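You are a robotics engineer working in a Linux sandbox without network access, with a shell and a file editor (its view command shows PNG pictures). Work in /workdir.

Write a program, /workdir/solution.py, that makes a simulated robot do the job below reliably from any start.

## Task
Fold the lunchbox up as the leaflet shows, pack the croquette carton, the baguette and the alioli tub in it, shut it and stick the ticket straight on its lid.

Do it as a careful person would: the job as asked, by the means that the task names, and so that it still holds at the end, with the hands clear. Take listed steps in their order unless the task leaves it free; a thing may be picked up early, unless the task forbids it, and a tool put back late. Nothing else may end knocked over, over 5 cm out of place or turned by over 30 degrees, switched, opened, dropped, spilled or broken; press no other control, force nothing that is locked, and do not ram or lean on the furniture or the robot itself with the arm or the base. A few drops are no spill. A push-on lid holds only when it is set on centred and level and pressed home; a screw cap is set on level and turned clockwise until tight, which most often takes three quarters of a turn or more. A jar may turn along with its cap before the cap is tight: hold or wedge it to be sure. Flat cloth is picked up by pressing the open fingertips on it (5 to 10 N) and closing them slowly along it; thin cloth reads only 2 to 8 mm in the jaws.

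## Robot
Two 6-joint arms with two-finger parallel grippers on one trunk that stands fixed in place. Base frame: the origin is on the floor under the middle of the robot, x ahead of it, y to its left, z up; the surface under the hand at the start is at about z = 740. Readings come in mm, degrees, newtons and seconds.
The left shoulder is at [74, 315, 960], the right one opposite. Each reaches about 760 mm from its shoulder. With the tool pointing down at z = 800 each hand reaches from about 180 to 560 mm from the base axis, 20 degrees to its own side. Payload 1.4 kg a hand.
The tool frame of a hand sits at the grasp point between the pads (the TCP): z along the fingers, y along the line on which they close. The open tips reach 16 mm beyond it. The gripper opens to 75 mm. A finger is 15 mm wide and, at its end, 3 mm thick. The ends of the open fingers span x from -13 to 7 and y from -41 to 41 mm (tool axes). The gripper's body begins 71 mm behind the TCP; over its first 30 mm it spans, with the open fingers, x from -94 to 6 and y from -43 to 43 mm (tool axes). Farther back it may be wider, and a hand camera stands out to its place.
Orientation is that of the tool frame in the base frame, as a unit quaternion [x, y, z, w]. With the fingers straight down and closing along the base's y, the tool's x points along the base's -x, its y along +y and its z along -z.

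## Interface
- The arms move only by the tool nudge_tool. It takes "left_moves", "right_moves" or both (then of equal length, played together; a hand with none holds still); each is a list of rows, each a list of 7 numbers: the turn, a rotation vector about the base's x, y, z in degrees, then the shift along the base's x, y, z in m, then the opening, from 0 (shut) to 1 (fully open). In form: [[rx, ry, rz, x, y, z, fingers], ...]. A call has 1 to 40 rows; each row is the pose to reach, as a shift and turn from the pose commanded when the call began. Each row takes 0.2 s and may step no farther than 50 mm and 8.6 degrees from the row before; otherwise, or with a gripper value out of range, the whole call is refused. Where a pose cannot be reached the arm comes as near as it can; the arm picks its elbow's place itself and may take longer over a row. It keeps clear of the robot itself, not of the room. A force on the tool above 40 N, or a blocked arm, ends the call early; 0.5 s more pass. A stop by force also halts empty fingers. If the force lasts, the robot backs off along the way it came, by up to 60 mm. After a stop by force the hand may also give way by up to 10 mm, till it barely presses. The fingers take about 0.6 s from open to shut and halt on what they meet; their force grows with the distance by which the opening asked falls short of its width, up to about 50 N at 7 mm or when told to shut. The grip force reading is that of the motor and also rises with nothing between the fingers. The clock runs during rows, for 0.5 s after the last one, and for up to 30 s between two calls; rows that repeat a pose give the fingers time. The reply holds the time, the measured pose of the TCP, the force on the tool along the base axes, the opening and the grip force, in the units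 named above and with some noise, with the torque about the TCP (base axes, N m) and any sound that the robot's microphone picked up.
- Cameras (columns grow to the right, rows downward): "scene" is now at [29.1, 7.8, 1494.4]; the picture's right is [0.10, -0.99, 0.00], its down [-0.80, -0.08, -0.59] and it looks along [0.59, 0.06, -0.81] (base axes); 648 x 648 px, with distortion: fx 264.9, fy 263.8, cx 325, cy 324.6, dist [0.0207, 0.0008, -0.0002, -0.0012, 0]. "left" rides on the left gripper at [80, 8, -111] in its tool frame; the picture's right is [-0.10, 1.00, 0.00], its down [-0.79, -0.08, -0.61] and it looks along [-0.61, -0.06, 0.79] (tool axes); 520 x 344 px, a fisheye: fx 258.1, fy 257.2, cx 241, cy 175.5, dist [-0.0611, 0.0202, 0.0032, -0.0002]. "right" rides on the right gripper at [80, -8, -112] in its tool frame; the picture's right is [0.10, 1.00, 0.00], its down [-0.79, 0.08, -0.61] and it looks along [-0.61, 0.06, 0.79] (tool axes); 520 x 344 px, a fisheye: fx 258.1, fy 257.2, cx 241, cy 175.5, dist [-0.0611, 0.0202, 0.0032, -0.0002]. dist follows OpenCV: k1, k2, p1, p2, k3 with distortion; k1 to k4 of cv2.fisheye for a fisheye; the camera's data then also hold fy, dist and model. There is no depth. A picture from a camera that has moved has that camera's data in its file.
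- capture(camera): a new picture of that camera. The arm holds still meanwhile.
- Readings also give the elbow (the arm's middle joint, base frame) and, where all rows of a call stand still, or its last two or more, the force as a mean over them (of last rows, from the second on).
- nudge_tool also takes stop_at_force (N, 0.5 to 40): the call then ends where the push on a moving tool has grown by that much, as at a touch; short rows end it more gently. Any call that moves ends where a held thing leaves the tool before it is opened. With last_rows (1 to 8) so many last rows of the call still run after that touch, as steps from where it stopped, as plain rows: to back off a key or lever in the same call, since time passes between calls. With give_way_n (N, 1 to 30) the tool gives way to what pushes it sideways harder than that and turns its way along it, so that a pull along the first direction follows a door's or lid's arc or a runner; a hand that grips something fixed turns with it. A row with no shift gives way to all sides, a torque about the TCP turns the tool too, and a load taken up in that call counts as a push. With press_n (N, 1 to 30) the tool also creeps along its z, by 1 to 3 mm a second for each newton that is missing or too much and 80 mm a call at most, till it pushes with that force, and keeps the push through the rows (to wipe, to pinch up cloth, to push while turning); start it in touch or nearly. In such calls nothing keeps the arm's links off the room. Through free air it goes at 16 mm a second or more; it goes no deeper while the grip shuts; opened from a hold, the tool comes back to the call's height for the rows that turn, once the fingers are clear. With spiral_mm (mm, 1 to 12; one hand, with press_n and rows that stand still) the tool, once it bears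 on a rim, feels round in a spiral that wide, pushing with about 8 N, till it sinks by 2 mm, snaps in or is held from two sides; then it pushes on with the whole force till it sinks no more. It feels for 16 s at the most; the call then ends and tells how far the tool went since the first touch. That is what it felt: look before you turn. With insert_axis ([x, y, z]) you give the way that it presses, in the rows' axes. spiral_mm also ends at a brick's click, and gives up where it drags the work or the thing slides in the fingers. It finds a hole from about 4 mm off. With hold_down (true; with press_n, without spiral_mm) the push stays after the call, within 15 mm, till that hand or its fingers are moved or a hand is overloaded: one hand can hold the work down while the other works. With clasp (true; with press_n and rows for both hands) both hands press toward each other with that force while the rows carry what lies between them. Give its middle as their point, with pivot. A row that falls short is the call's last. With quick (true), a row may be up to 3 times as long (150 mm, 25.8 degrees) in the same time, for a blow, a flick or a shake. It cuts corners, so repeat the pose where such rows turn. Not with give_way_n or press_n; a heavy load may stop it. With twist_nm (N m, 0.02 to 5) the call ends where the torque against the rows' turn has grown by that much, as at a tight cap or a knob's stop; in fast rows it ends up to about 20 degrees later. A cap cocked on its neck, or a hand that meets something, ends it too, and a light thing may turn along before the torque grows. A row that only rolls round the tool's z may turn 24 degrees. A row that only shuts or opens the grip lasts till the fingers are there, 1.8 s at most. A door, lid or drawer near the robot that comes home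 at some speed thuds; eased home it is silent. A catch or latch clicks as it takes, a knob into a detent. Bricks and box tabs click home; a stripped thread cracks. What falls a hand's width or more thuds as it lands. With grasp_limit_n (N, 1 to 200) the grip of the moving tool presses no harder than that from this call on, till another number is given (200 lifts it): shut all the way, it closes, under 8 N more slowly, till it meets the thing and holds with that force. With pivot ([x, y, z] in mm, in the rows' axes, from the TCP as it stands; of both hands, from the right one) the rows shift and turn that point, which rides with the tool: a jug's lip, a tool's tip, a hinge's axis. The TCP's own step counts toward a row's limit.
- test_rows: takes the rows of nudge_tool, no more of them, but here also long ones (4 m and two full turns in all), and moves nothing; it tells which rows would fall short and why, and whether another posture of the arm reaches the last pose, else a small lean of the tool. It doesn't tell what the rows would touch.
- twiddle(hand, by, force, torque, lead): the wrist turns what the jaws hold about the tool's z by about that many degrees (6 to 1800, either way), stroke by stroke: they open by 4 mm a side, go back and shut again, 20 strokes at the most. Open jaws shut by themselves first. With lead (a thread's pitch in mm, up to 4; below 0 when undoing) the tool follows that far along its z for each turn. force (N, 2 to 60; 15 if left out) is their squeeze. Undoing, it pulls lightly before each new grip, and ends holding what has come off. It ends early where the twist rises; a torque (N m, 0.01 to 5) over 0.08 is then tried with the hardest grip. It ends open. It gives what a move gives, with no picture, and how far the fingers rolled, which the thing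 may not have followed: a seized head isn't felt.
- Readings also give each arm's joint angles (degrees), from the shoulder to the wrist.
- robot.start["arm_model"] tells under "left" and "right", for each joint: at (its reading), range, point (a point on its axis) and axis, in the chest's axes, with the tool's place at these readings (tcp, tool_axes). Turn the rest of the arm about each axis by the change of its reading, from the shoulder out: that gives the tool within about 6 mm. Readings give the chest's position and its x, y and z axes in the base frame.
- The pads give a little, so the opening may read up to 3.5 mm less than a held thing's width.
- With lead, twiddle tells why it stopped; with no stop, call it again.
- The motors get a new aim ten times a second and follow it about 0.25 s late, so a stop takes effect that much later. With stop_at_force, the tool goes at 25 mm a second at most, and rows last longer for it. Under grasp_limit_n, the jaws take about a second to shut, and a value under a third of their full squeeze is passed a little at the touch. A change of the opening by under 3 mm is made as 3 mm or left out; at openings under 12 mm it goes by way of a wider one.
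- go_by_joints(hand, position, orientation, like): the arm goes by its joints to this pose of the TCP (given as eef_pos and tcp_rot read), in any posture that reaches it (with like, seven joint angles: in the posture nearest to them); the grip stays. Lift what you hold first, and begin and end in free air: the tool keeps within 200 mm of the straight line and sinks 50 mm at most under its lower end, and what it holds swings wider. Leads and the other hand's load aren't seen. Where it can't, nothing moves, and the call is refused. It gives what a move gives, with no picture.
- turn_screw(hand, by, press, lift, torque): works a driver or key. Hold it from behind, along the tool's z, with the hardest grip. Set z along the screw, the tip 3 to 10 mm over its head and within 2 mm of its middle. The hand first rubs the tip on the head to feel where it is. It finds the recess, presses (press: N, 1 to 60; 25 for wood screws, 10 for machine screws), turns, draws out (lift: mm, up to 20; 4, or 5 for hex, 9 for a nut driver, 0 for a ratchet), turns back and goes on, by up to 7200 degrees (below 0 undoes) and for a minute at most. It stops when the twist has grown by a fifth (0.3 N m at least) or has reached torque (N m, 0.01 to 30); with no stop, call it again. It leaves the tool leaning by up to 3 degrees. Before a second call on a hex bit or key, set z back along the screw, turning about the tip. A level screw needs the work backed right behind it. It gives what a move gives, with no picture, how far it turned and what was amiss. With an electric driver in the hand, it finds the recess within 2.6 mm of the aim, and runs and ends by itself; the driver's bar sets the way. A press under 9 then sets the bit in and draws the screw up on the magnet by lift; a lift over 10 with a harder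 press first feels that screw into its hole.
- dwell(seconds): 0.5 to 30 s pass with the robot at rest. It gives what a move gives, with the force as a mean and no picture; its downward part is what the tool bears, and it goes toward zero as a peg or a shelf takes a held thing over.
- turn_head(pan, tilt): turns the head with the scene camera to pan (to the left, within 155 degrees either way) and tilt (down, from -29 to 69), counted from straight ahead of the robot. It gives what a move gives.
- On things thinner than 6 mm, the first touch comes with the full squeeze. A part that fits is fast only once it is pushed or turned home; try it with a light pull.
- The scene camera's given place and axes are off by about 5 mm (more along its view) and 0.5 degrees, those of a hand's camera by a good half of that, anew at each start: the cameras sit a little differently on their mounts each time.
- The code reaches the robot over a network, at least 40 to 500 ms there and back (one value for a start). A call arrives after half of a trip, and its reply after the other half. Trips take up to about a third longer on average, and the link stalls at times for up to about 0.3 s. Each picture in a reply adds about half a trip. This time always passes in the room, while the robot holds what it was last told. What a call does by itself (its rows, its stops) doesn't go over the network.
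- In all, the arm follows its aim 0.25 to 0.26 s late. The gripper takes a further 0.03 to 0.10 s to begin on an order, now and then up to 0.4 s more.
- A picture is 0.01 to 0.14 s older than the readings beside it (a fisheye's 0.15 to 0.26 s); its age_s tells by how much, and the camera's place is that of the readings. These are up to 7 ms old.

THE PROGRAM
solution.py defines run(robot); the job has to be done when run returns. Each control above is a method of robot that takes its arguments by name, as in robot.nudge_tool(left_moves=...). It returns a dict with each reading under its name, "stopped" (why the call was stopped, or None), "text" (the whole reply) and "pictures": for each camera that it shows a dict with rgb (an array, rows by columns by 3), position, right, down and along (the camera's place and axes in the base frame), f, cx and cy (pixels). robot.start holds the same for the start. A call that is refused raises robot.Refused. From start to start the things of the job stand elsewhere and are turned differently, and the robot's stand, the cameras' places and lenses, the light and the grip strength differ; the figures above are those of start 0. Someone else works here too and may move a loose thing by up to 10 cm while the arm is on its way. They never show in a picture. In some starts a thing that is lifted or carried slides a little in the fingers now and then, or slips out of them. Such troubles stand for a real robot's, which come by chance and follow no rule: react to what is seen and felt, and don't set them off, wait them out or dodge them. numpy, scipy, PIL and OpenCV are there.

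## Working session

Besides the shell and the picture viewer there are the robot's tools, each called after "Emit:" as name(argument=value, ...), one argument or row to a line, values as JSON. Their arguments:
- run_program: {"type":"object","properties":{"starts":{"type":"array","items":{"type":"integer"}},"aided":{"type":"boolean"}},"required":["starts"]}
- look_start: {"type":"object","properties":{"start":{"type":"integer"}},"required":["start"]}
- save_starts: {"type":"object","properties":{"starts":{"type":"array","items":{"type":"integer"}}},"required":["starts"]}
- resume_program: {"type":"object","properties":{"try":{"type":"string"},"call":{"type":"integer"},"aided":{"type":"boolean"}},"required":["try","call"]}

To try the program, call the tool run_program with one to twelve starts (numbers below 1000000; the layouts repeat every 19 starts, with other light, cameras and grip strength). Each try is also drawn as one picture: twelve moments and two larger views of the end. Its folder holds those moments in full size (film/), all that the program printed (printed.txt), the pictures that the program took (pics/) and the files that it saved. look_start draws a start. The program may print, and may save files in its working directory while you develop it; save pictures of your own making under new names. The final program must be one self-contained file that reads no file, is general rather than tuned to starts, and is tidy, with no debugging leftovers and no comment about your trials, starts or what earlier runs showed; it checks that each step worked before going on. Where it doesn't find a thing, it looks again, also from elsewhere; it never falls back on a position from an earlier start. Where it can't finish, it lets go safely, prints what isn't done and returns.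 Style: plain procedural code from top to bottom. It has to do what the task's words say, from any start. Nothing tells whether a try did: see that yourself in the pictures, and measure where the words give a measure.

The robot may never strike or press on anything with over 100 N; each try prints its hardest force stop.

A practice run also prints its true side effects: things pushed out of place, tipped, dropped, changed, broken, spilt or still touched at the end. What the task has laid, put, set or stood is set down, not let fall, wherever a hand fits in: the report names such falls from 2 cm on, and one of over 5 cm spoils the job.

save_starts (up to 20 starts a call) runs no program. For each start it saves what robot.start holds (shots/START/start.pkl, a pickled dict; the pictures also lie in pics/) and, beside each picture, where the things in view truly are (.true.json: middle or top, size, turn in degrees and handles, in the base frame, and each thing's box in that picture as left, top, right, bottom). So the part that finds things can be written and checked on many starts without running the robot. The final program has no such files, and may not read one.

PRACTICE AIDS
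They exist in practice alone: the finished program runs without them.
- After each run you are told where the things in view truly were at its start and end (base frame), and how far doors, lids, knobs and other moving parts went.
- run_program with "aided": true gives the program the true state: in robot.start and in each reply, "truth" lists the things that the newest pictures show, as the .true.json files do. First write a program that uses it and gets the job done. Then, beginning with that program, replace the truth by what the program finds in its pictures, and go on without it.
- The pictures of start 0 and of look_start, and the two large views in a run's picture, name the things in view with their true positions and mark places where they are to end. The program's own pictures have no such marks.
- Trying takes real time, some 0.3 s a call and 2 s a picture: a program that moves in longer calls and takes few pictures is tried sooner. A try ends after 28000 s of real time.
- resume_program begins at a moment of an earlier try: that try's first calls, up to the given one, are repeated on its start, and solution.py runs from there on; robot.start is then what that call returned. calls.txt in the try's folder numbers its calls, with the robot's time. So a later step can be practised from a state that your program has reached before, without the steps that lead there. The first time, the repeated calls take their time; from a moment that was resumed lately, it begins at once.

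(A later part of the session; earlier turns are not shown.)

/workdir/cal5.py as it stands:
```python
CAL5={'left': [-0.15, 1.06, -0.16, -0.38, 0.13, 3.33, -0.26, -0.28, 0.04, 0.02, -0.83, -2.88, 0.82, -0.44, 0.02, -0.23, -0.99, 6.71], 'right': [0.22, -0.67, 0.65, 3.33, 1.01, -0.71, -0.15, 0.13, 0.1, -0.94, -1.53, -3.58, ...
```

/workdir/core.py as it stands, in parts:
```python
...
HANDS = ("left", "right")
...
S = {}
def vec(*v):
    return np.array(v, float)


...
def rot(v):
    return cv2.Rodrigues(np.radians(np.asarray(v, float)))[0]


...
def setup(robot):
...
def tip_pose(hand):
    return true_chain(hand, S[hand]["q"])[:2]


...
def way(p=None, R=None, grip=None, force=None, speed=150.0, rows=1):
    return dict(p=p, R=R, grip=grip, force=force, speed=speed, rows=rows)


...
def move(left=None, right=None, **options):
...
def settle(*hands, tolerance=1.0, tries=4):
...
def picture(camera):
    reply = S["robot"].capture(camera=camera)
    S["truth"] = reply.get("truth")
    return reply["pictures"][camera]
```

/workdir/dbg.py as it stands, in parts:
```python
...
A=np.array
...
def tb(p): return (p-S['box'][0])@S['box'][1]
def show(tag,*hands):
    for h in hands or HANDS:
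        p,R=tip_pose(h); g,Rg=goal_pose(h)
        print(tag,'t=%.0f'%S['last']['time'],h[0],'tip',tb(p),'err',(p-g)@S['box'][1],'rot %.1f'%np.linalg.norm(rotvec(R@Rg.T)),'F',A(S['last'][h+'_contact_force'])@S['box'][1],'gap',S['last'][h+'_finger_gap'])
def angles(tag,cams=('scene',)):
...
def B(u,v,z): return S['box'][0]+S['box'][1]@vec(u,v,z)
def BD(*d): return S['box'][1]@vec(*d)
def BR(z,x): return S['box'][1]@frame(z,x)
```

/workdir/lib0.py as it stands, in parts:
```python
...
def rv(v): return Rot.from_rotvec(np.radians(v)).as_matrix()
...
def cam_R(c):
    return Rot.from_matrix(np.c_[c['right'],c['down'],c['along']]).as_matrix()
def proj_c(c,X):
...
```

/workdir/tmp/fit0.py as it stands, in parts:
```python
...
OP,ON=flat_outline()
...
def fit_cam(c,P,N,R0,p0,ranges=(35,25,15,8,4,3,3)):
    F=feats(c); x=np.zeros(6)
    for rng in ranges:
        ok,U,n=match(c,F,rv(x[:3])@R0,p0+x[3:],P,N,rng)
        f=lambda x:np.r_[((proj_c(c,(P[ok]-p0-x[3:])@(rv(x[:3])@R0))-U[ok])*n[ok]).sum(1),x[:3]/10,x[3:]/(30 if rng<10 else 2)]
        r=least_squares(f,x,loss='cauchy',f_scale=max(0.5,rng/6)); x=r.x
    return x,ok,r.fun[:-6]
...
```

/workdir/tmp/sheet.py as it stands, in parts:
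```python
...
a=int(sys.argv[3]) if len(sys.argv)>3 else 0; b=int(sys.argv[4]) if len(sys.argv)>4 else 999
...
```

Emit:
run_program(
  starts=[5],
  aided=true,
)

```text
start 5: the program ran to its end; ended at 21 s after 19 calls; force stops 0; side effects: menu box is still touched; picture: runs/008_start5/film.png
truly, at the start (base frame, mm): lunchbox middle [352.0, 15.0, 741.0], turned -94.0 degrees; croquette carton middle [649.0, 225.0, 756.0], turned -86.0 degrees; lunchbox inside top [356.0, 14.0, 743.0], turned -94.0 degrees; baguette middle [661.0, 354.0, 755.0], turned 151.0 degrees; alioli tub middle [465.0, 390.0, 762.0], turned 42.0 degrees; ticket middle [598.0, -298.0, 815.0], turned -98.0 degrees; lunchbox left inner wall middle [365.0, 218.0, 741.0], turned to 0.0 degrees (shut 90.0, open 0.0); lunchbox right front ear middle [252.0, -107.0, 741.0], turned to -0.0 degrees (shut 90.0, open 0.0); lunchbox left wall top middle [363.0, 184.0, 741.0], turned to 0.0 degrees (shut 90.0, open 0.0); lunchbox left outer wall middle [361.0, 149.0, 741.0], turned to 0.0 degrees (shut 90.0, open 0.0); lunchbox front wall middle [260.0, 21.0, 741.0], turned to 0.0 degrees (shut 90.0, open 0.0); lunchbox right outer wall middle [343.0, -120.0, 741.0], turned to 0.0 degrees (shut 90.0, open 0.0); lunchbox right wall top middle [341.0, -155.0, 741.0], turned to 0.0 degrees (shut 90.0, open 0.0); lunchbox left back ear middle [452.0, 136.0, 741.0], turned to 0.0 degrees (shut 90.0, open 0.0); lunchbox left front ear middle [269.0, 148.0, 741.0], turned to -0.0 degrees (shut 90.0, open 0.0); lunchbox right inner wall middle [339.0, -189.0, 741.0], turned to 0.0 degrees (shut 90.0, open 0.0)
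truly, at the end (base frame, mm): lunchbox middle [352.0, 15.0, 741.0], turned -94.0 degrees; croquette carton middle [649.0, 225.0, 756.0], turned -86.0 degrees; lunchbox inside top [356.0, 14.0, 743.0], turned -94.0 degrees; baguette middle [661.0, 354.0, 755.0], turned 151.0 degrees; alioli tub middle [465.0, 390.0, 762.0], turned 42.0 degrees; ticket middle [598.0, -298.0, 815.0], turned -98.0 degrees; lunchbox right inner wall middle [339.0, -189.0, 741.0], turned to 0.0 degrees (shut 90.0, open 0.0); lunchbox right wall top middle [341.0, -155.0, 741.0], turned to -0.0 degrees (shut 90.0, open 0.0); lunchbox right outer wall middle [343.0, -120.0, 741.0], turned to -0.0 degrees (shut 90.0, open 0.0); lunchbox left outer wall middle [361.0, 149.0, 741.0], turned to 0.0 degrees (shut 90.0, open 0.0); lunchbox front wall middle [260.0, 21.0, 741.0], turned to 0.0 degrees (shut 90.0, open 0.0); lunchbox back wall middle [445.0, 9.0, 741.0], turned to 0.0 degrees (shut 90.0, open 0.0); lunchbox left front ear middle [269.0, 148.0, 741.0], turned to 0.0 degrees (shut 90.0, open 0.0); lunchbox left wall top middle [363.0, 184.0, 741.0], turned to -0.0 degrees (shut 90.0, open 0.0); lunchbox left back ear middle [452.0, 136.0, 741.0], turned to 0.0 degrees (shut 90.0, open 0.0); lunchbox right front ear middle [252.0, -107.0, 742.0], turned to -0.0 degrees (shut 90.0, open 0.0)
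truly, parts that move: lunchbox left inner wall turns from 90 (shut) to 0 (open) degrees: 0 at the start, 0 to 0 on the way, -0 at the end; lunchbox right front ear turns from 90 (shut) to 0 (open) degrees: -0 at the start, -0 to -0 on the way, -0 at the end; lunchbox left wall top turns from 90 (shut) to 0 (open) degrees: 0 at the start, 0 to 0 on the way, -0 at the end; lunchbox left outer wall turns from 90 (shut) to 0 (open) degrees: 0 at the start, 0 to 0 on the way, 0 at the end; lunchbox front wall turns from 90 (shut) to 0 (open) degrees: 0 at the start, 0 to 0 on the way, 0 at the end; lunchbox right outer wall turns from 90 (shut) to 0 (open) degrees: 0 at the start, 0 to 0 on the way, -0 at the end; lunchbox right wall top turns from 90 (shut) to 0 (open) degrees: 0 at the start, 0 to 0 on the way, -0 at the end; lunchbox left back ear turns from 90 (shut) to 0 (open) degrees: 0 at the start, 0 to 0 on the way, 0 at the end
b t=6 l tip [-3.9 41.4 13.8] err [-3.9  1.4 -1.2] rot 0.7 F [ 1.9 -0.7  0.2] gap 0.0
b t=6 r tip [   2.6 -254.7   13.1] err [2.6 0.3 1.1] rot 0.2 F [-2.3  0.5 -0.3] gap 0.0
down t=9 l tip [-4.4 45.8 -2. ] err [-4.4  5.8 -5. ] rot 1.8 F [ 0.1 -0.1 12.3] gap 0.0
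down t=9 r tip [  -3.  -251.5   -0. ] err [-3.  -1.5 -0.1] rot 0.4 F [-1.3  0.   1. ] gap 0.0
edge t=11 l tip [-4.4 45.8 -2. ] err [-4.4  5.8 -5. ] rot 1.8 F [-1.   0.6 12.6] gap 0.0
edge t=11 r tip [   1.8 -228.     3.7] err [1.8 6.  3.7] rot 1.7 F [-2.3 -1.2  2.2] gap 0.0
lift t=13 r tip [   1.6 -226.4   23.2] err [1.6 6.5 3.5] rot 1.9 F [ 0.5 -0.8 -2.1] gap 0.0
  ## lift box=([352.0, 15.0, 741.0], -94.0, 0)
30 t=16 r tip [   0.  -189.8   52. ] err [0.  0.  0.5] rot 0.5 F [-0.5 -0.6 -3.2] gap 0.0
  ## 30 box=([352.0, 15.0, 741.0], -94.0, 0)
60 t=18 r tip [  -2.4 -129.2   42.8] err [-2.4 -1.  -2. ] rot 0.5 F [-3.  -0.2  0.2] gap 0.0
  ## 60 box=([352.0, 15.0, 741.0], -94.0, 0)
15 t=21 r tip [  -3.2 -201.1   24.6] err [-3.2 -1.3 -2.8] rot 0.8 F [0.4 1.3 2.4] gap 0.0
  ## 15 box=([352.0, 15.0, 741.0], -94.0, 0)
```

```bash
cd /workdir; python3 tmp/sheet.py 8
```

```text
8 pics
```

View /workdir/tmp/a.png

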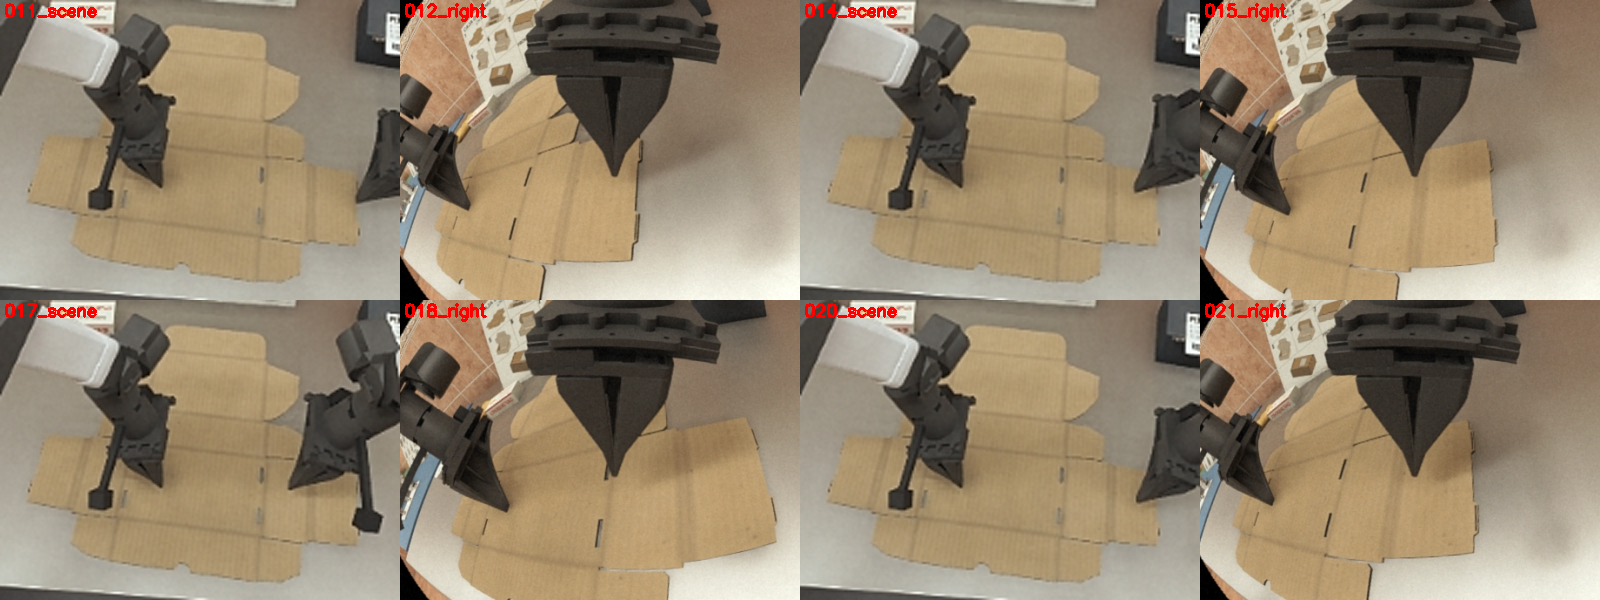

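```bash
cd /workdir; cat > e1.py <<'E'
import pickle
def run(robot):
    setup(robot)
    for h in HANDS: S[h]['cal']=A(CAL5[h])
    S['left']['cal'][17]-=2; S['right']['cal'][17]-=3.5
    S['box']=(vec(352,15,740),rot([0,0,-3.7]))
    RL=BR([0,-0.4,-1],[-1,0,0]); RR=BR([0,0.35,-1],[-1,0,0])
    off=RR@vec(0,20,0)
    move(left=[way(B(0,40,100),RL,0),way(B(0,40,15),speed=80)],right=[way(B(0,-250,100)+off,RR,40/75),way(B(0,-250,12)+off,speed=80)]); settle(*HANDS); show('b')
    move(left=[way(B(0,40,3),speed=20),way(force=[0,0,-10],rows=4)],right=[way(B(0,-248,0)+off,speed=20),way(force=[0,0,-4],rows=4)]); show('down'); print(tb(tip_pose('right')[0]-off))
    move(right=[way(B(0,-234,0)+off,speed=20,force=[0,0,-4]),way(force=BD(0,3,-4),rows=4)]); show('edge'); print(tb(tip_pose('right')[0]-off))
    def arc(a,r,h=-103.2): return B(0,h-r*np.cos(np.radians(a)),1.5+r*np.sin(np.radians(a)))+off
    move(right=[way(arc(a,131),speed=20,force=BD(0,2,0)) for a in (2,4,6,8)]); show('lift','right')
    angles('lift',('scene','right'))
    move(right=[way(arc(a,r),speed=40) for a,r in((12,125),(20,120),(30,115))]); show('30','right')
    angles('30',('scene','right'))
    move(right=[way(arc(a,r),speed=40) for a,r in((40,110),(50,110),(60,110))]); show('60','right')
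    angles('60',('scene','right'))
    move(right=[way(arc(a,r),speed=40) for a,r in((45,115),(30,120),(15,120))]); show('15','right')
    angles('15',('scene','right'))
    pickle.dump(S['log'],open('log.pkl','wb'))
E
cat core.py dbg.py cal5.py e1.py > solution.py
```

```text
(no output)
```

Emit:
run_program(
  starts=[5],
  aided=true,
)

```text
start 5: the program ran to its end; ended at 22 s after 19 calls; force stops 0; side effects: menu box is still touched; picture: runs/009_start5/film.png
truly, at the start (base frame, mm): lunchbox middle [352.0, 15.0, 741.0], turned -94.0 degrees; croquette carton middle [649.0, 225.0, 756.0], turned -86.0 degrees; lunchbox inside top [356.0, 14.0, 743.0], turned -94.0 degrees; baguette middle [661.0, 354.0, 755.0], turned 151.0 degrees; alioli tub middle [465.0, 390.0, 762.0], turned 42.0 degrees; ticket middle [598.0, -298.0, 815.0], turned -98.0 degrees; lunchbox left inner wall middle [365.0, 218.0, 741.0], turned to 0.0 degrees (shut 90.0, open 0.0); lunchbox right front ear middle [252.0, -107.0, 741.0], turned to -0.0 degrees (shut 90.0, open 0.0); lunchbox left wall top middle [363.0, 184.0, 741.0], turned to 0.0 degrees (shut 90.0, open 0.0); lunchbox left outer wall middle [361.0, 149.0, 741.0], turned to 0.0 degrees (shut 90.0, open 0.0); lunchbox front wall middle [260.0, 21.0, 741.0], turned to 0.0 degrees (shut 90.0, open 0.0); lunchbox right outer wall middle [343.0, -120.0, 741.0], turned to 0.0 degrees (shut 90.0, open 0.0); lunchbox right wall top middle [341.0, -155.0, 741.0], turned to 0.0 degrees (shut 90.0, open 0.0); lunchbox left back ear middle [452.0, 136.0, 741.0], turned to 0.0 degrees (shut 90.0, open 0.0); lunchbox left front ear middle [269.0, 148.0, 741.0], turned to -0.0 degrees (shut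 90.0, open 0.0); lunchbox right inner wall middle [339.0, -189.0, 741.0], turned to 0.0 degrees (shut 90.0, open 0.0)
truly, at the end (base frame, mm): lunchbox middle [352.0, 15.0, 741.0], turned -94.0 degrees; croquette carton middle [649.0, 225.0, 756.0], turned -86.0 degrees; lunchbox inside top [356.0, 14.0, 743.0], turned -94.0 degrees; baguette middle [661.0, 354.0, 755.0], turned 151.0 degrees; alioli tub middle [465.0, 390.0, 762.0], turned 42.0 degrees; ticket middle [598.0, -298.0, 815.0], turned -98.0 degrees; lunchbox right inner wall middle [339.0, -189.0, 741.0], turned to -0.0 degrees (shut 90.0, open 0.0); lunchbox right wall top middle [341.0, -155.0, 741.0], turned to 0.0 degrees (shut 90.0, open 0.0); lunchbox left outer wall middle [361.0, 149.0, 741.0], turned to 0.0 degrees (shut 90.0, open 0.0); lunchbox right outer wall middle [343.0, -120.0, 741.0], turned to 0.0 degrees (shut 90.0, open 0.0); lunchbox front wall middle [260.0, 21.0, 741.0], turned to 0.0 degrees (shut 90.0, open 0.0); lunchbox back wall middle [445.0, 9.0, 741.0], turned to 0.0 degrees (shut 90.0, open 0.0); lunchbox left front ear middle [269.0, 148.0, 741.0], turned to 0.0 degrees (shut 90.0, open 0.0); lunchbox left wall top middle [363.0, 184.0, 741.0], turned to -0.0 degrees (shut 90.0, open 0.0); lunchbox left back ear middle [452.0, 136.0, 741.0], turned to 0.0 degrees (shut 90.0, open 0.0); lunchbox right front ear middle [252.0, -107.0, 742.0], turned to -0.0 degrees (shut 90.0, open 0.0)
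truly, parts that move: lunchbox left inner wall turns from 90 (shut) to 0 (open) degrees: 0 at the start, 0 to 0 on the way, 0 at the end; lunchbox right front ear turns from 90 (shut) to 0 (open) degrees: -0 at the start, -0 to -0 on the way, -0 at the end; lunchbox left wall top turns from 90 (shut) to 0 (open) degrees: 0 at the start, 0 to 0 on the way, -0 at the end; lunchbox left outer wall turns from 90 (shut) to 0 (open) degrees: 0 at the start, 0 to 0 on the way, 0 at the end; lunchbox front wall turns from 90 (shut) to 0 (open) degrees: 0 at the start, 0 to 0 on the way, 0 at the end; lunchbox right outer wall turns from 90 (shut) to 0 (open) degrees: 0 at the start, 0 to 0 on the way, 0 at the end; lunchbox right wall top turns from 90 (shut) to 0 (open) degrees: 0 at the start, 0 to 0 on the way, 0 at the end; lunchbox left back ear turns from 90 (shut) to 0 (open) degrees: 0 at the start, 0 to 0 on the way, 0 at the end
b t=7 l tip [-2.5 41.5 13.1] err [-2.5  1.5 -1.9] rot 0.5 F [-0.6 -0.1 -1.2] gap 0.0
b t=7 r tip [   1.8 -230.6   18.2] err [ 1.8  0.5 -0.4] rot 0.1 F [-2.8  0.1  0.7] gap 39.9
down t=9 l tip [-5.1 43.7  0.1] err [-5.1  3.7 -2.9] rot 1.2 F [-0.   0.1 13.1] gap 0.0
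down t=9 r tip [  -3.9 -231.2    5.3] err [-3.9 -2.1 -1.3] rot 0.9 F [-1.1 -0.1  6.3] gap 39.9
[  -3.9 -250.1   -1.3]
edge t=11 l tip [-5.  43.7  0. ] err [-5.   3.7 -3. ] rot 1.2 F [ 0.1  2.1 15.8] gap 0.0
edge t=11 r tip [  -4.  -227.7    5.4] err [ -4.  -12.6  -1.2] rot 3.0 F [ 0.9 -7.   8.9] gap 40.5
[  -4.  -246.6   -1.2]
lift t=13 r tip [   2.  -206.3   29.1] err [2.1 7.8 2.8] rot 2.0 F [ 0.4 -0.1 -1.8] gap 39.9
  ## lift box=([352.0, 15.0, 741.0], -94.0, 0)
30 t=16 r tip [   1.3 -183.1   65.5] err [ 1.3  0.8 -0.1] rot 0.5 F [ 1.2 -0.4 -1.9] gap 39.9
  ## 30 box=([352.0, 15.0, 741.0], -94.0, 0)
60 t=18 r tip [   0.1 -139.1  102.4] err [ 0.1  0.2 -1. ] rot 0.3 F [-0.4 -0.3 -2. ] gap 39.9
  ## 60 box=([352.0, 15.0, 741.0], -94.0, 0)
15 t=21 r tip [  -5.6 -202.5   36.2] err [-5.6 -2.3 -2.9] rot 1.2 F [-0.4  0.6  1.4] gap 39.9
  ## 15 box=([352.0, 15.0, 741.0], -94.0, 0)
```

```bash
cd /workdir; python3 tmp/sheet.py 9
```

```text
8 pics
```

View /workdir/tmp/a.png

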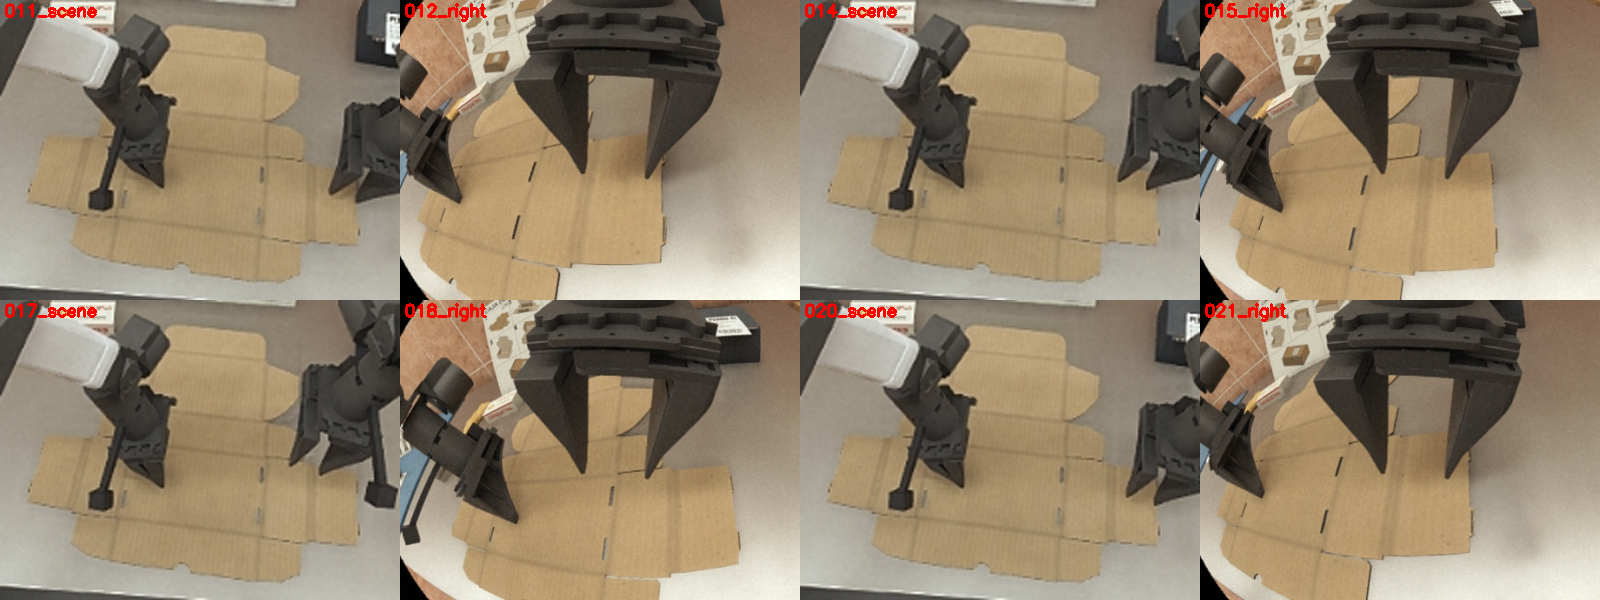

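```bash
cd /workdir; cat > e1.py <<'E'
import pickle
def run(robot):
    setup(robot)
    for h in HANDS: S[h]['cal']=A(CAL5[h])
    S['left']['cal'][17]-=2; S['right']['cal'][17]-=3.5
    S['box']=(vec(352,15,740),rot([0,0,-3.7]))
    def pose(tilt,gap,ui,v=-35,z=3):
        t=np.radians(tilt)   # tilt>0: outer (front) finger higher
        R=BR([-np.sin(t),0,-np.cos(t)],[0,-1,0])
        return B(ui,v,z)+gap/2*BD(-np.cos(t),0,np.sin(t)),R,gap/75
    p,R,g=pose(-2.5,75,-55)
    move(left=[way(B(0,260,100),BR([0,-1,-0.9],[0,0,-1]),0)],right=[way(p+[0,0,100],R,g),way(p+[0,0,12],speed=80)]); settle('right'); show('b')
    move(right=[way(p,speed=15),way(force=[0,0,-8],rows=4)]); show('down','right'); angles('down',('right','left'))
    move(right=[way(*pose(-2.5,69,-55),force=[0,0,-8],rows=3)]); show('close','right'); angles('close',('right','left'))
    for tilt,gap in ((3,66),(8,63),(12,58),(12,50),(10,40),(5,25),(0,12),(0,3)):
        move(right=[way(*pose(tilt,gap,-56),force=[0,0,-8],rows=3)]); show('t%d g%d'%(tilt,gap),'right'); angles('',('right',))
    move(right=[way(grip=1,force=[0,0,-8],rows=4)]);angles('open',('right','left'))
    move(right=[way(p+[0,0,100],speed=60)]);angles('up',('right','left'))
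    pickle.dump(S['log'],open('log.pkl','wb'))
E
cat core.py dbg.py cal5.py e1.py > solution.py
```

```text
(no output)
```

Emit:
run_program(
  starts=[5],
  aided=true,
)

```text
start 5: the program ran to its end; ended at 26 s after 33 calls; force stops 0; side effects: none; picture: runs/010_start5/film.png
truly, at the start (base frame, mm): lunchbox middle [352.0, 15.0, 741.0], turned -94.0 degrees; croquette carton middle [649.0, 225.0, 756.0], turned -86.0 degrees; lunchbox inside top [356.0, 14.0, 743.0], turned -94.0 degrees; baguette middle [661.0, 354.0, 755.0], turned 151.0 degrees; alioli tub middle [465.0, 390.0, 762.0], turned 42.0 degrees; ticket middle [598.0, -298.0, 815.0], turned -98.0 degrees; lunchbox left inner wall middle [365.0, 218.0, 741.0], turned to 0.0 degrees (shut 90.0, open 0.0); lunchbox right front ear middle [252.0, -107.0, 741.0], turned to -0.0 degrees (shut 90.0, open 0.0); lunchbox left wall top middle [363.0, 184.0, 741.0], turned to 0.0 degrees (shut 90.0, open 0.0); lunchbox left outer wall middle [361.0, 149.0, 741.0], turned to 0.0 degrees (shut 90.0, open 0.0); lunchbox front wall middle [260.0, 21.0, 741.0], turned to 0.0 degrees (shut 90.0, open 0.0); lunchbox right outer wall middle [343.0, -120.0, 741.0], turned to 0.0 degrees (shut 90.0, open 0.0); lunchbox right wall top middle [341.0, -155.0, 741.0], turned to 0.0 degrees (shut 90.0, open 0.0); lunchbox left back ear middle [452.0, 136.0, 741.0], turned to 0.0 degrees (shut 90.0, open 0.0); lunchbox left front ear middle [269.0, 148.0, 741.0], turned to -0.0 degrees (shut 90.0, open 0.0); lunchbox right inner wall middle [339.0, -189.0, 741.0], turned to 0.0 degrees (shut 90.0, open 0.0)
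truly, at the end (base frame, mm): lunchbox middle [365.0, 12.0, 742.0], turned -92.0 degrees; croquette carton middle [649.0, 225.0, 756.0], turned -86.0 degrees; lunchbox inside top [369.0, 12.0, 743.0], turned -92.0 degrees; baguette middle [661.0, 354.0, 755.0], turned 151.0 degrees; alioli tub middle [465.0, 390.0, 762.0], turned 42.0 degrees; ticket middle [598.0, -298.0, 815.0], turned -98.0 degrees; lunchbox front wall middle [272.0, 15.0, 742.0], turned to 0.2 degrees (shut 90.0, open 0.0); lunchbox left inner wall middle [371.0, 216.0, 742.0], turned to 0.0 degrees (shut 90.0, open 0.0); lunchbox left wall top middle [370.0, 182.0, 742.0], turned to 0.0 degrees (shut 90.0, open 0.0); lunchbox right front ear middle [269.0, -112.0, 742.0], turned to 0.0 degrees (shut 90.0, open 0.0); lunchbox left outer wall middle [369.0, 147.0, 742.0], turned to 0.0 degrees (shut 90.0, open 0.0); lunchbox right outer wall middle [360.0, -123.0, 742.0], turned to 0.0 degrees (shut 90.0, open 0.0); lunchbox left front ear middle [277.0, 142.0, 742.0], turned to 0.0 degrees (shut 90.0, open 0.0); lunchbox left back ear middle [460.0, 137.0, 742.0], turned to 0.0 degrees (shut 90.0, open 0.0); lunchbox right wall top middle [359.0, -158.0, 742.0], turned to -0.0 degrees (shut 90.0, open 0.0); lunchbox back wall middle [458.0, 9.0, 742.0], turned to -0.0 degrees (shut 90.0, open 0.0)
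truly, parts that move: lunchbox left inner wall turns from 90 (shut) to 0 (open) degrees: 0 at the start, 0 to 0 on the way, 0 at the end; lunchbox right front ear turns from 90 (shut) to 0 (open) degrees: -0 at the start, -0 to -0 on the way, 0 at the end; lunchbox left wall top turns from 90 (shut) to 0 (open) degrees: 0 at the start, 0 to 0 on the way, 0 at the end; lunchbox left outer wall turns from 90 (shut) to 0 (open) degrees: 0 at the start, 0 to 0 on the way, 0 at the end; lunchbox front wall turns from 90 (shut) to 0 (open) degrees: 0 at the start, 0 to 1 on the way, 0.2 at the end; lunchbox right outer wall turns from 90 (shut) to 0 (open) degrees: 0 at the start, 0 to 0 on the way, 0 at the end; lunchbox right wall top turns from 90 (shut) to 0 (open) degrees: 0 at the start, 0 to 0 on the way, -0 at the end; lunchbox left back ear turns from 90 (shut) to 0 (open) degrees: 0 at the start, 0 to 0 on the way, 0 at the end
MISS left 10 [369. 274. 840.] [ -14.   26.  110.   63.   44. -116.]
b t=8 l tip [ -3.2 261.   97.2] err [-0.3  1.1 -2.9] rot 0.4 F [-2.9 -1.7 -0.3] gap 0.0
b t=8 r tip [-92.3 -36.3  13.8] err [ 0.2 -1.3  0.4] rot 0.4 F [-0.2 -0.2 -0.6] gap 75.0
down t=10 r tip [-94.1 -33.8  -3. ] err [-1.6  1.2 -4.4] rot 0.6 F [ 1.2  3.  10.4] gap 74.7
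  ## down box=([352.0, 15.0, 741.0], -94.0, 0)
close t=11 r tip [-93.9 -35.   -3.3] err [-4.5  0.  -4.8] rot 1.0 F [-0.7 -0.   8.5] gap 69.0
  ## close box=([351.0, 15.0, 742.0], -94.0, 0)
t3 g66 t=13 r tip [-92.5 -34.8   0.1] err [-3.6  0.2 -4.7] rot 0.6 F [-3.9 -2.6  7.4] gap 66.0
  ##  box=([351.0, 15.0, 742.0], -94.0, 0) front=1
t8 g63 t=14 r tip [-89.4 -34.2   2.8] err [-2.2  0.8 -4.6] rot 0.2 F [-4.2 -2.6  6.4] gap 62.7
  ##  box=([351.0, 15.0, 742.0], -94.0, 0) front=1
t12 g58 t=15 r tip [-87.7 -34.1   4.7] err [-3.3  0.9 -4.3] rot 0.2 F [-4.  -2.6  6.8] gap 57.3
  ##  box=([351.0, 15.0, 742.0], -94.0, 0) front=1
t12 g50 t=17 r tip [-84.  -33.7   3.9] err [-3.6  1.3 -4.2] rot 0.2 F [-5.  -2.1  7.6] gap 50.1
  ##  box=([350.0, 15.0, 742.0], -94.0, 0) front=1
t10 g40 t=18 r tip [-82.1 -33.    2.6] err [-6.4  2.  -3.9] rot 1.5 F [ 0.1  2.4 10.7] gap 39.9
  ##  box=([349.0, 15.0, 742.0], -94.0, 0) front=1
t5 g25 t=19 r tip [-75.9 -32.3   1.2] err [-7.5  2.7 -2.9] rot 1.7 F [0.9 3.6 5.5] gap 24.6
  ##  box=([348.0, 15.0, 742.0], -94.0, 0) front=1
t0 g12 t=21 r tip [-71.8 -32.6  -0.3] err [-9.8  2.4 -3.3] rot 2.4 F [0.8 3.4 6.5] gap 11.4
  ##  box=([347.0, 15.0, 742.0], -94.0, 0) front=1
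t0 g3 t=22 r tip [-68.4 -33.   -1.7] err [-10.9   2.   -4.7] rot 2.3 F [-4.3 -3.5  7.8] gap 2.7
  ##  box=([347.0, 15.0, 742.0], -94.0, 0)
  ## open box=([364.0, 13.0, 741.0], -92.0, 0)
  ## up box=([365.0, 12.0, 742.0], -92.0, 0)
```

```bash
cd /workdir; python3 tmp/sheet.py 10
```

```text
16 pics
```

View /workdir/tmp/a.png

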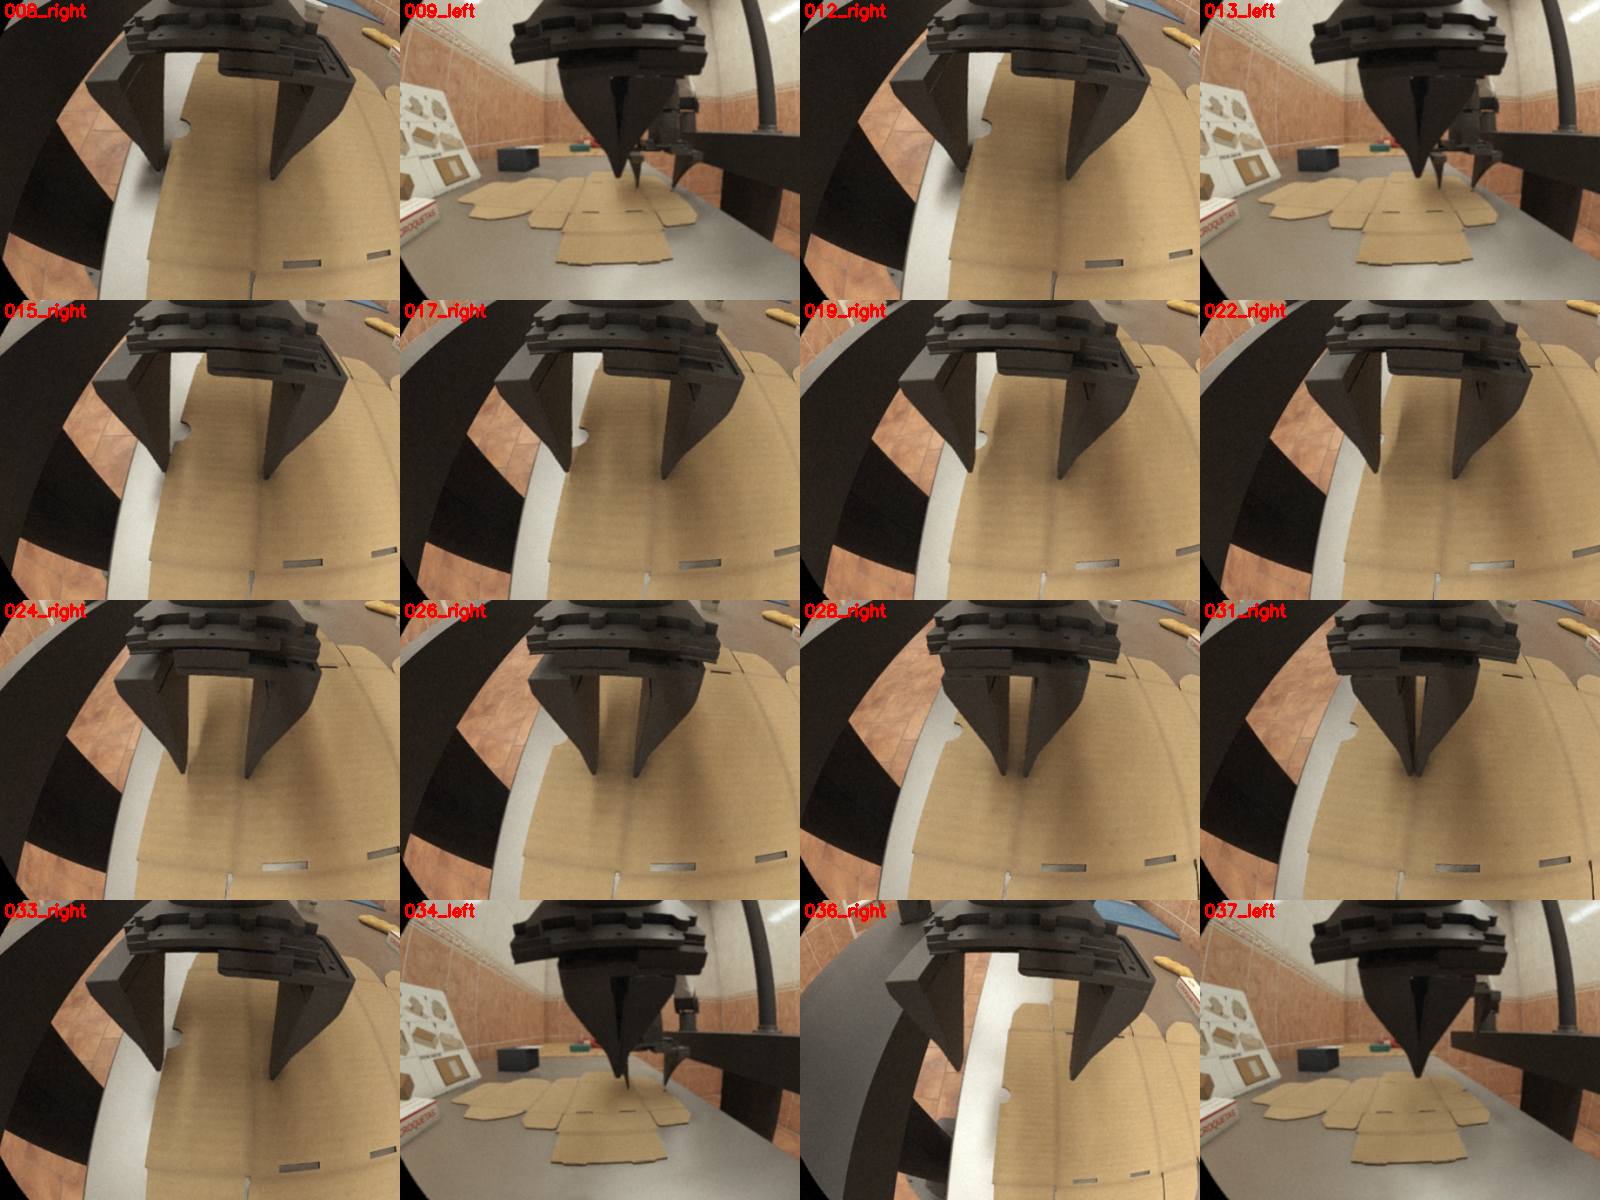

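```bash
cd /workdir
cat > tmp/t.py <<'E'
exec(open('tmp/fit0.py').read().split("if __name__")[0])
import json
np.set_printoptions(precision=2)
def load(f):
    c=json.load(open(f+'.json')); c['rgb']=cv2.imread(f+'.png')[...,::-1].copy(); return c
c0=A([352,15,743.]); Rb=rv([0,0,-3.7]); P=OP@Rb.T+c0; N=ON@Rb.T
ims=[]
for f in ('runs/010_start5/pics/008_right','runs/003_start4/pics/014_right','shots/1/pics/000_left'):
    c=load(f); 
    mp=A([80.3,-7 if 'right' in f else 8.4,-111.2]); sg=1 if 'right' in f else -1
    mR=Rot.from_matrix(np.c_[[0.1*sg,1,0],[-0.79,0.08*sg,-0.61],[-0.61,0.06*sg,0.79]]).as_matrix()
    for y in (-37.5,37.5):
        uv=proj_c(c,(A([0,y,16])-mp)@mR)[0]; x0,y0=int(uv[0])-15,int(uv[1])-12
        im=cv2.resize((255*(c['rgb'][y0:y0+50,x0:x0+30,::-1]/255.)**0.6).astype(np.uint8),None,fx=8,fy=8,interpolation=cv2.INTER_CUBIC)
        for X in ([6,y,16],[0,y,16],[-6,y,16],[6,y+3*np.sign(y),16],[6,y,6],[-12,y,6],[6,y,-4]):
            q=(proj_c(c,(A(X)-mp)@mR)[0]-[x0,y0]+0.5)*8; cv2.circle(im,(int(q[0]),int(q[1])),3,(0,0,255),-1)
        ims.append(im[::-1,::-1])
    if '010' in f:
        x,ok,r=fit_cam(c,P,N,cam_R(c),A(c['position'])); Rc=rv(x[:3])@cam_R(c); pc=A(c['position'])+x[3:]
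        print(x,ok.sum(),np.median(abs(r)))
        for y in (-37.5,37.5): print((pc+Rc@mR.T@(A([0,y,16])-mp)-c0)@Rb+[0,0,3])
cv2.imwrite('tmp/a.png',np.hstack(ims))
E
python3 tmp/t.py
```

```text
[ -3.53   9.88   0.84  41.29 -21.23  13.5 ] 41 0.2272607281444827
[-46.64 -44.97   8.37]
[-121.03  -44.44   17.88]
```

View /workdir/tmp/a.png

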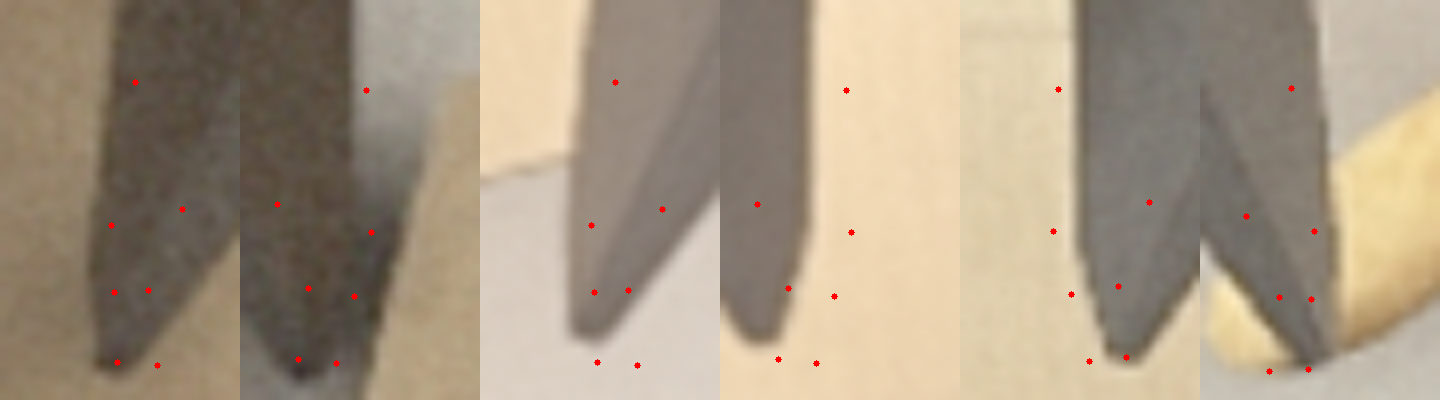

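```bash
cd /workdir; cat >> dbg.py <<'E'
def relocate(cams=('scene',)):
    T={}
    for c in cams:
        picture(c); T.update({t['name']:t for t in S['truth']})
    b=T['lunchbox']; S['box']=(vec(*b['centre'][:2],740),rot([0,0,b['yaw']+90]))
E
cat > e1.py <<'E'
import pickle
def run(robot):
    setup(robot)
    for h in HANDS: S[h]['cal']=A(CAL5[h])
    S['left']['cal'][17]-=2; S['right']['cal'][17]+=0
    S['box']=(vec(352,15,740),rot([0,0,-3.7]))
    def pose(tilt,gap,ui,v=-35,z=3):
        t=np.radians(tilt)   # tilt>0: outer (front) finger higher
        R=BR([-np.sin(t),0,-np.cos(t)],[0,-1,0])
        return B(ui,v,z)+gap/2*BD(-np.cos(t),0,np.sin(t)),R,gap/75
    p,R,g=pose(-3,75,-54)
    move(left=[way(B(0,260,100),BR([0,-1,-1.2],[0,0,-1]),1)],right=[way(p+[0,0,100],R,g),way(p+[0,0,12],speed=80)]); settle('right'); show('b')
    move(right=[way(p,speed=15),way(force=[0,0,-8],rows=4)]); show('down','right')
    move(right=[way(grip=0,force=[0,0,-8],rows=3)],grasp_limit_n=6); show('close','right'); print(S['last']['right_grasp_force']); angles('close',('right',))
    for tilt in (2,6,10,15,20,25):
        gap=S['last']['right_finger_gap']
        move(right=[way(*pose(tilt,gap,-57)[:2],force=[0,0,-8],rows=3)]); show('t%d'%(tilt),'right'); angles('',('right',))
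    angles('',('left',))
    move(right=[way(grip=0,force=[0,0,-8],rows=3)],grasp_limit_n=12); show('close','right'); angles('close',('right',))
    for tilt in (15,0,-15):
        gap=S['last']['right_finger_gap']
        move(right=[way(*pose(tilt,gap,-57)[:2],force=[0,0,-8],rows=3)]); show('t%d'%(tilt),'right'); angles('',('right',))
    pickle.dump(S['log'],open('log.pkl','wb'))
E
cat core.py dbg.py cal5.py e1.py > solution.py
```

```text
(no output)
```

Emit:
run_program(
  starts=[5],
  aided=true,
)

```text
start 5: the program ran to its end; ended at 26 s after 29 calls; force stops 0; side effects: menu box front is still touched; picture: runs/011_start5/film.png
truly, at the start (base frame, mm): lunchbox middle [352.0, 15.0, 741.0], turned -94.0 degrees; croquette carton middle [649.0, 225.0, 756.0], turned -86.0 degrees; lunchbox inside top [356.0, 14.0, 743.0], turned -94.0 degrees; baguette middle [661.0, 354.0, 755.0], turned 151.0 degrees; alioli tub middle [465.0, 390.0, 762.0], turned 42.0 degrees; ticket middle [598.0, -298.0, 815.0], turned -98.0 degrees; lunchbox left inner wall middle [365.0, 218.0, 741.0], turned to 0.0 degrees (shut 90.0, open 0.0); lunchbox right front ear middle [252.0, -107.0, 741.0], turned to -0.0 degrees (shut 90.0, open 0.0); lunchbox left wall top middle [363.0, 184.0, 741.0], turned to 0.0 degrees (shut 90.0, open 0.0); lunchbox left outer wall middle [361.0, 149.0, 741.0], turned to 0.0 degrees (shut 90.0, open 0.0); lunchbox front wall middle [260.0, 21.0, 741.0], turned to 0.0 degrees (shut 90.0, open 0.0); lunchbox right outer wall middle [343.0, -120.0, 741.0], turned to 0.0 degrees (shut 90.0, open 0.0); lunchbox right wall top middle [341.0, -155.0, 741.0], turned to 0.0 degrees (shut 90.0, open 0.0); lunchbox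 left back ear middle [452.0, 136.0, 741.0], turned to 0.0 degrees (shut 90.0, open 0.0); lunchbox left front ear middle [269.0, 148.0, 741.0], turned to -0.0 degrees (shut 90.0, open 0.0); lunchbox right inner wall middle [339.0, -189.0, 741.0], turned to 0.0 degrees (shut 90.0, open 0.0)
truly, at the end (base frame, mm): lunchbox middle [348.0, 16.0, 742.0], turned -94.0 degrees; croquette carton middle [649.0, 225.0, 756.0], turned -86.0 degrees; lunchbox inside top [352.0, 16.0, 743.0], turned -94.0 degrees; baguette middle [661.0, 354.0, 755.0], turned 151.0 degrees; alioli tub middle [465.0, 390.0, 762.0], turned 42.0 degrees; ticket middle [598.0, -298.0, 815.0], turned -98.0 degrees; lunchbox front wall middle [256.0, 23.0, 741.0], turned to 0.0 degrees (shut 90.0, open 0.0); lunchbox right front ear middle [248.0, -104.0, 742.0], turned to 0.0 degrees (shut 90.0, open 0.0); lunchbox right outer wall middle [339.0, -118.0, 742.0], turned to 0.0 degrees (shut 90.0, open 0.0); lunchbox left inner wall middle [363.0, 220.0, 742.0], turned to -0.0 degrees (shut 90.0, open 0.0); lunchbox left wall top middle [360.0, 186.0, 742.0], turned to 0.0 degrees (shut 90.0, open 0.0); lunchbox right wall top middle [336.0, -153.0, 742.0], turned to -0.0 degrees (shut 90.0, open 0.0); lunchbox left front ear middle [266.0, 150.0, 742.0], turned to 0.0 degrees (shut 90.0, open 0.0); lunchbox back wall middle [441.0, 10.0, 742.0], turned to -0.0 degrees (shut 90.0, open 0.0); lunchbox left outer wall middle [358.0, 151.0, 742.0], turned to 0.0 degrees (shut 90.0, open 0.0); lunchbox right inner wall middle [334.0, -187.0, 742.0], turned to 0.0 degrees (shut 90.0, open 0.0)
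truly, parts that move: lunchbox left inner wall turns from 90 (shut) to 0 (open) degrees: 0 at the start, 0 to 0 on the way, -0 at the end; lunchbox right front ear turns from 90 (shut) to 0 (open) degrees: -0 at the start, -0 to -0 on the way, 0 at the end; lunchbox left wall top turns from 90 (shut) to 0 (open) degrees: 0 at the start, 0 to 0 on the way, 0 at the end; lunchbox left outer wall turns from 90 (shut) to 0 (open) degrees: 0 at the start, 0 to 0 on the way, 0 at the end; lunchbox front wall turns from 90 (shut) to 0 (open) degrees: 0 at the start, 0 to 16.7 on the way, 0 at the end; lunchbox right outer wall turns from 90 (shut) to 0 (open) degrees: 0 at the start, 0 to 0 on the way, 0 at the end; lunchbox right wall top turns from 90 (shut) to 0 (open) degrees: 0 at the start, 0 to 0 on the way, -0 at the end; lunchbox left back ear turns from 90 (shut) to 0 (open) degrees: 0 at the start, 0 to 0 on the way, 0 at the end
b t=8 l tip [ -0.4 260.2  97. ] err [-0.4  0.2 -3. ] rot 0.4 F [-3.  -1.4 -0.4] gap 75.0
b t=8 r tip [-92.3 -37.1  12.2] err [-0.8 -2.1 -0.8] rot 0.3 F [ 1.3  2.5 -0.1] gap 75.0
down t=10 r tip [-94.  -38.    0.4] err [-2.6 -3.  -0.6] rot 0.7 F [ 1.1 -0.8 11.5] gap 74.7
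close t=11 r tip [-96.2 -38.   -0.3] err [-4.7 -3.  -1.4] rot 1.2 F [-0.5 -0.4 12.8] gap 61.5
4.5
  ## close box=([352.0, 15.0, 742.0], -94.0, 0)
t2 t=13 r tip [-94.9 -38.6   3.2] err [-7.2 -3.6 -0.9] rot 1.8 F [-5.  -3.   9.7] gap 58.5
  ##  box=([352.0, 15.0, 741.0], -94.0, 0) front=5
t6 t=14 r tip [-94.2 -38.9   5.4] err [-8.1 -3.9 -0.6] rot 1.9 F [-5.7 -2.9  8.8] gap 58.5
  ##  box=([352.0, 15.0, 741.0], -94.0, 0) front=9
t10 t=16 r tip [-93.9 -38.8   7.7] err [-8.  -3.8 -0.4] rot 1.6 F [-5.6 -3.   8.9] gap 58.5
  ##  box=([352.0, 15.0, 741.0], -94.0, 0) front=12
t15 t=17 r tip [-92.6 -38.5  10.7] err [-7.4 -3.5  0.1] rot 1.9 F [-5.4 -2.4  9. ] gap 58.5
  ##  box=([352.0, 15.0, 742.0], -94.0, 0)
t20 t=18 r tip [-85.1 -36.9   8.8] err [-0.6 -1.9 -4.2] rot 0.7 F [-3.1 -3.   7.3] gap 33.6
  ##  box=([351.0, 16.0, 742.0], -94.0, 0)
t25 t=20 r tip [-75.1 -35.2   4.7] err [-2.9 -0.2 -5.4] rot 0.8 F [-3.4 -2.1  6. ] gap 4.5
  ##  box=([348.0, 16.0, 742.0], -94.0, 0)
  ##  box=([348.0, 16.0, 742.0], -94.0, 0)
close t=22 r tip [-73.6 -34.7   2.8] err [-1.4  0.3 -7.3] rot 0.4 F [ 3.1  4.1 10.5] gap 0.0
  ## close box=([348.0, 16.0, 742.0], -94.0, 0)
t15 t=23 r tip [-72.9 -34.8   3.3] err [-15.9   0.2   0.3] rot 3.8 F [0.7 3.3 7.8] gap 0.0
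  ##  box=([348.0, 16.0, 742.0], -94.0, 0)
t0 t=24 r tip [-73.6 -35.2   2.7] err [-16.6  -0.2  -0.3] rot 4.3 F [-0.   3.6  7.7] gap 0.0
  ##  box=([348.0, 16.0, 742.0], -94.0, 0)
t-15 t=26 r tip [-74.1 -35.3   2.5] err [-17.1  -0.3  -0.5] rot 4.5 F [-1.8  2.3  9.2] gap 0.0
  ##  box=([348.0, 16.0, 742.0], -94.0, 0)
```

```bash
cd /workdir; python3 tmp/sheet.py 11
```

```text
12 pics
```

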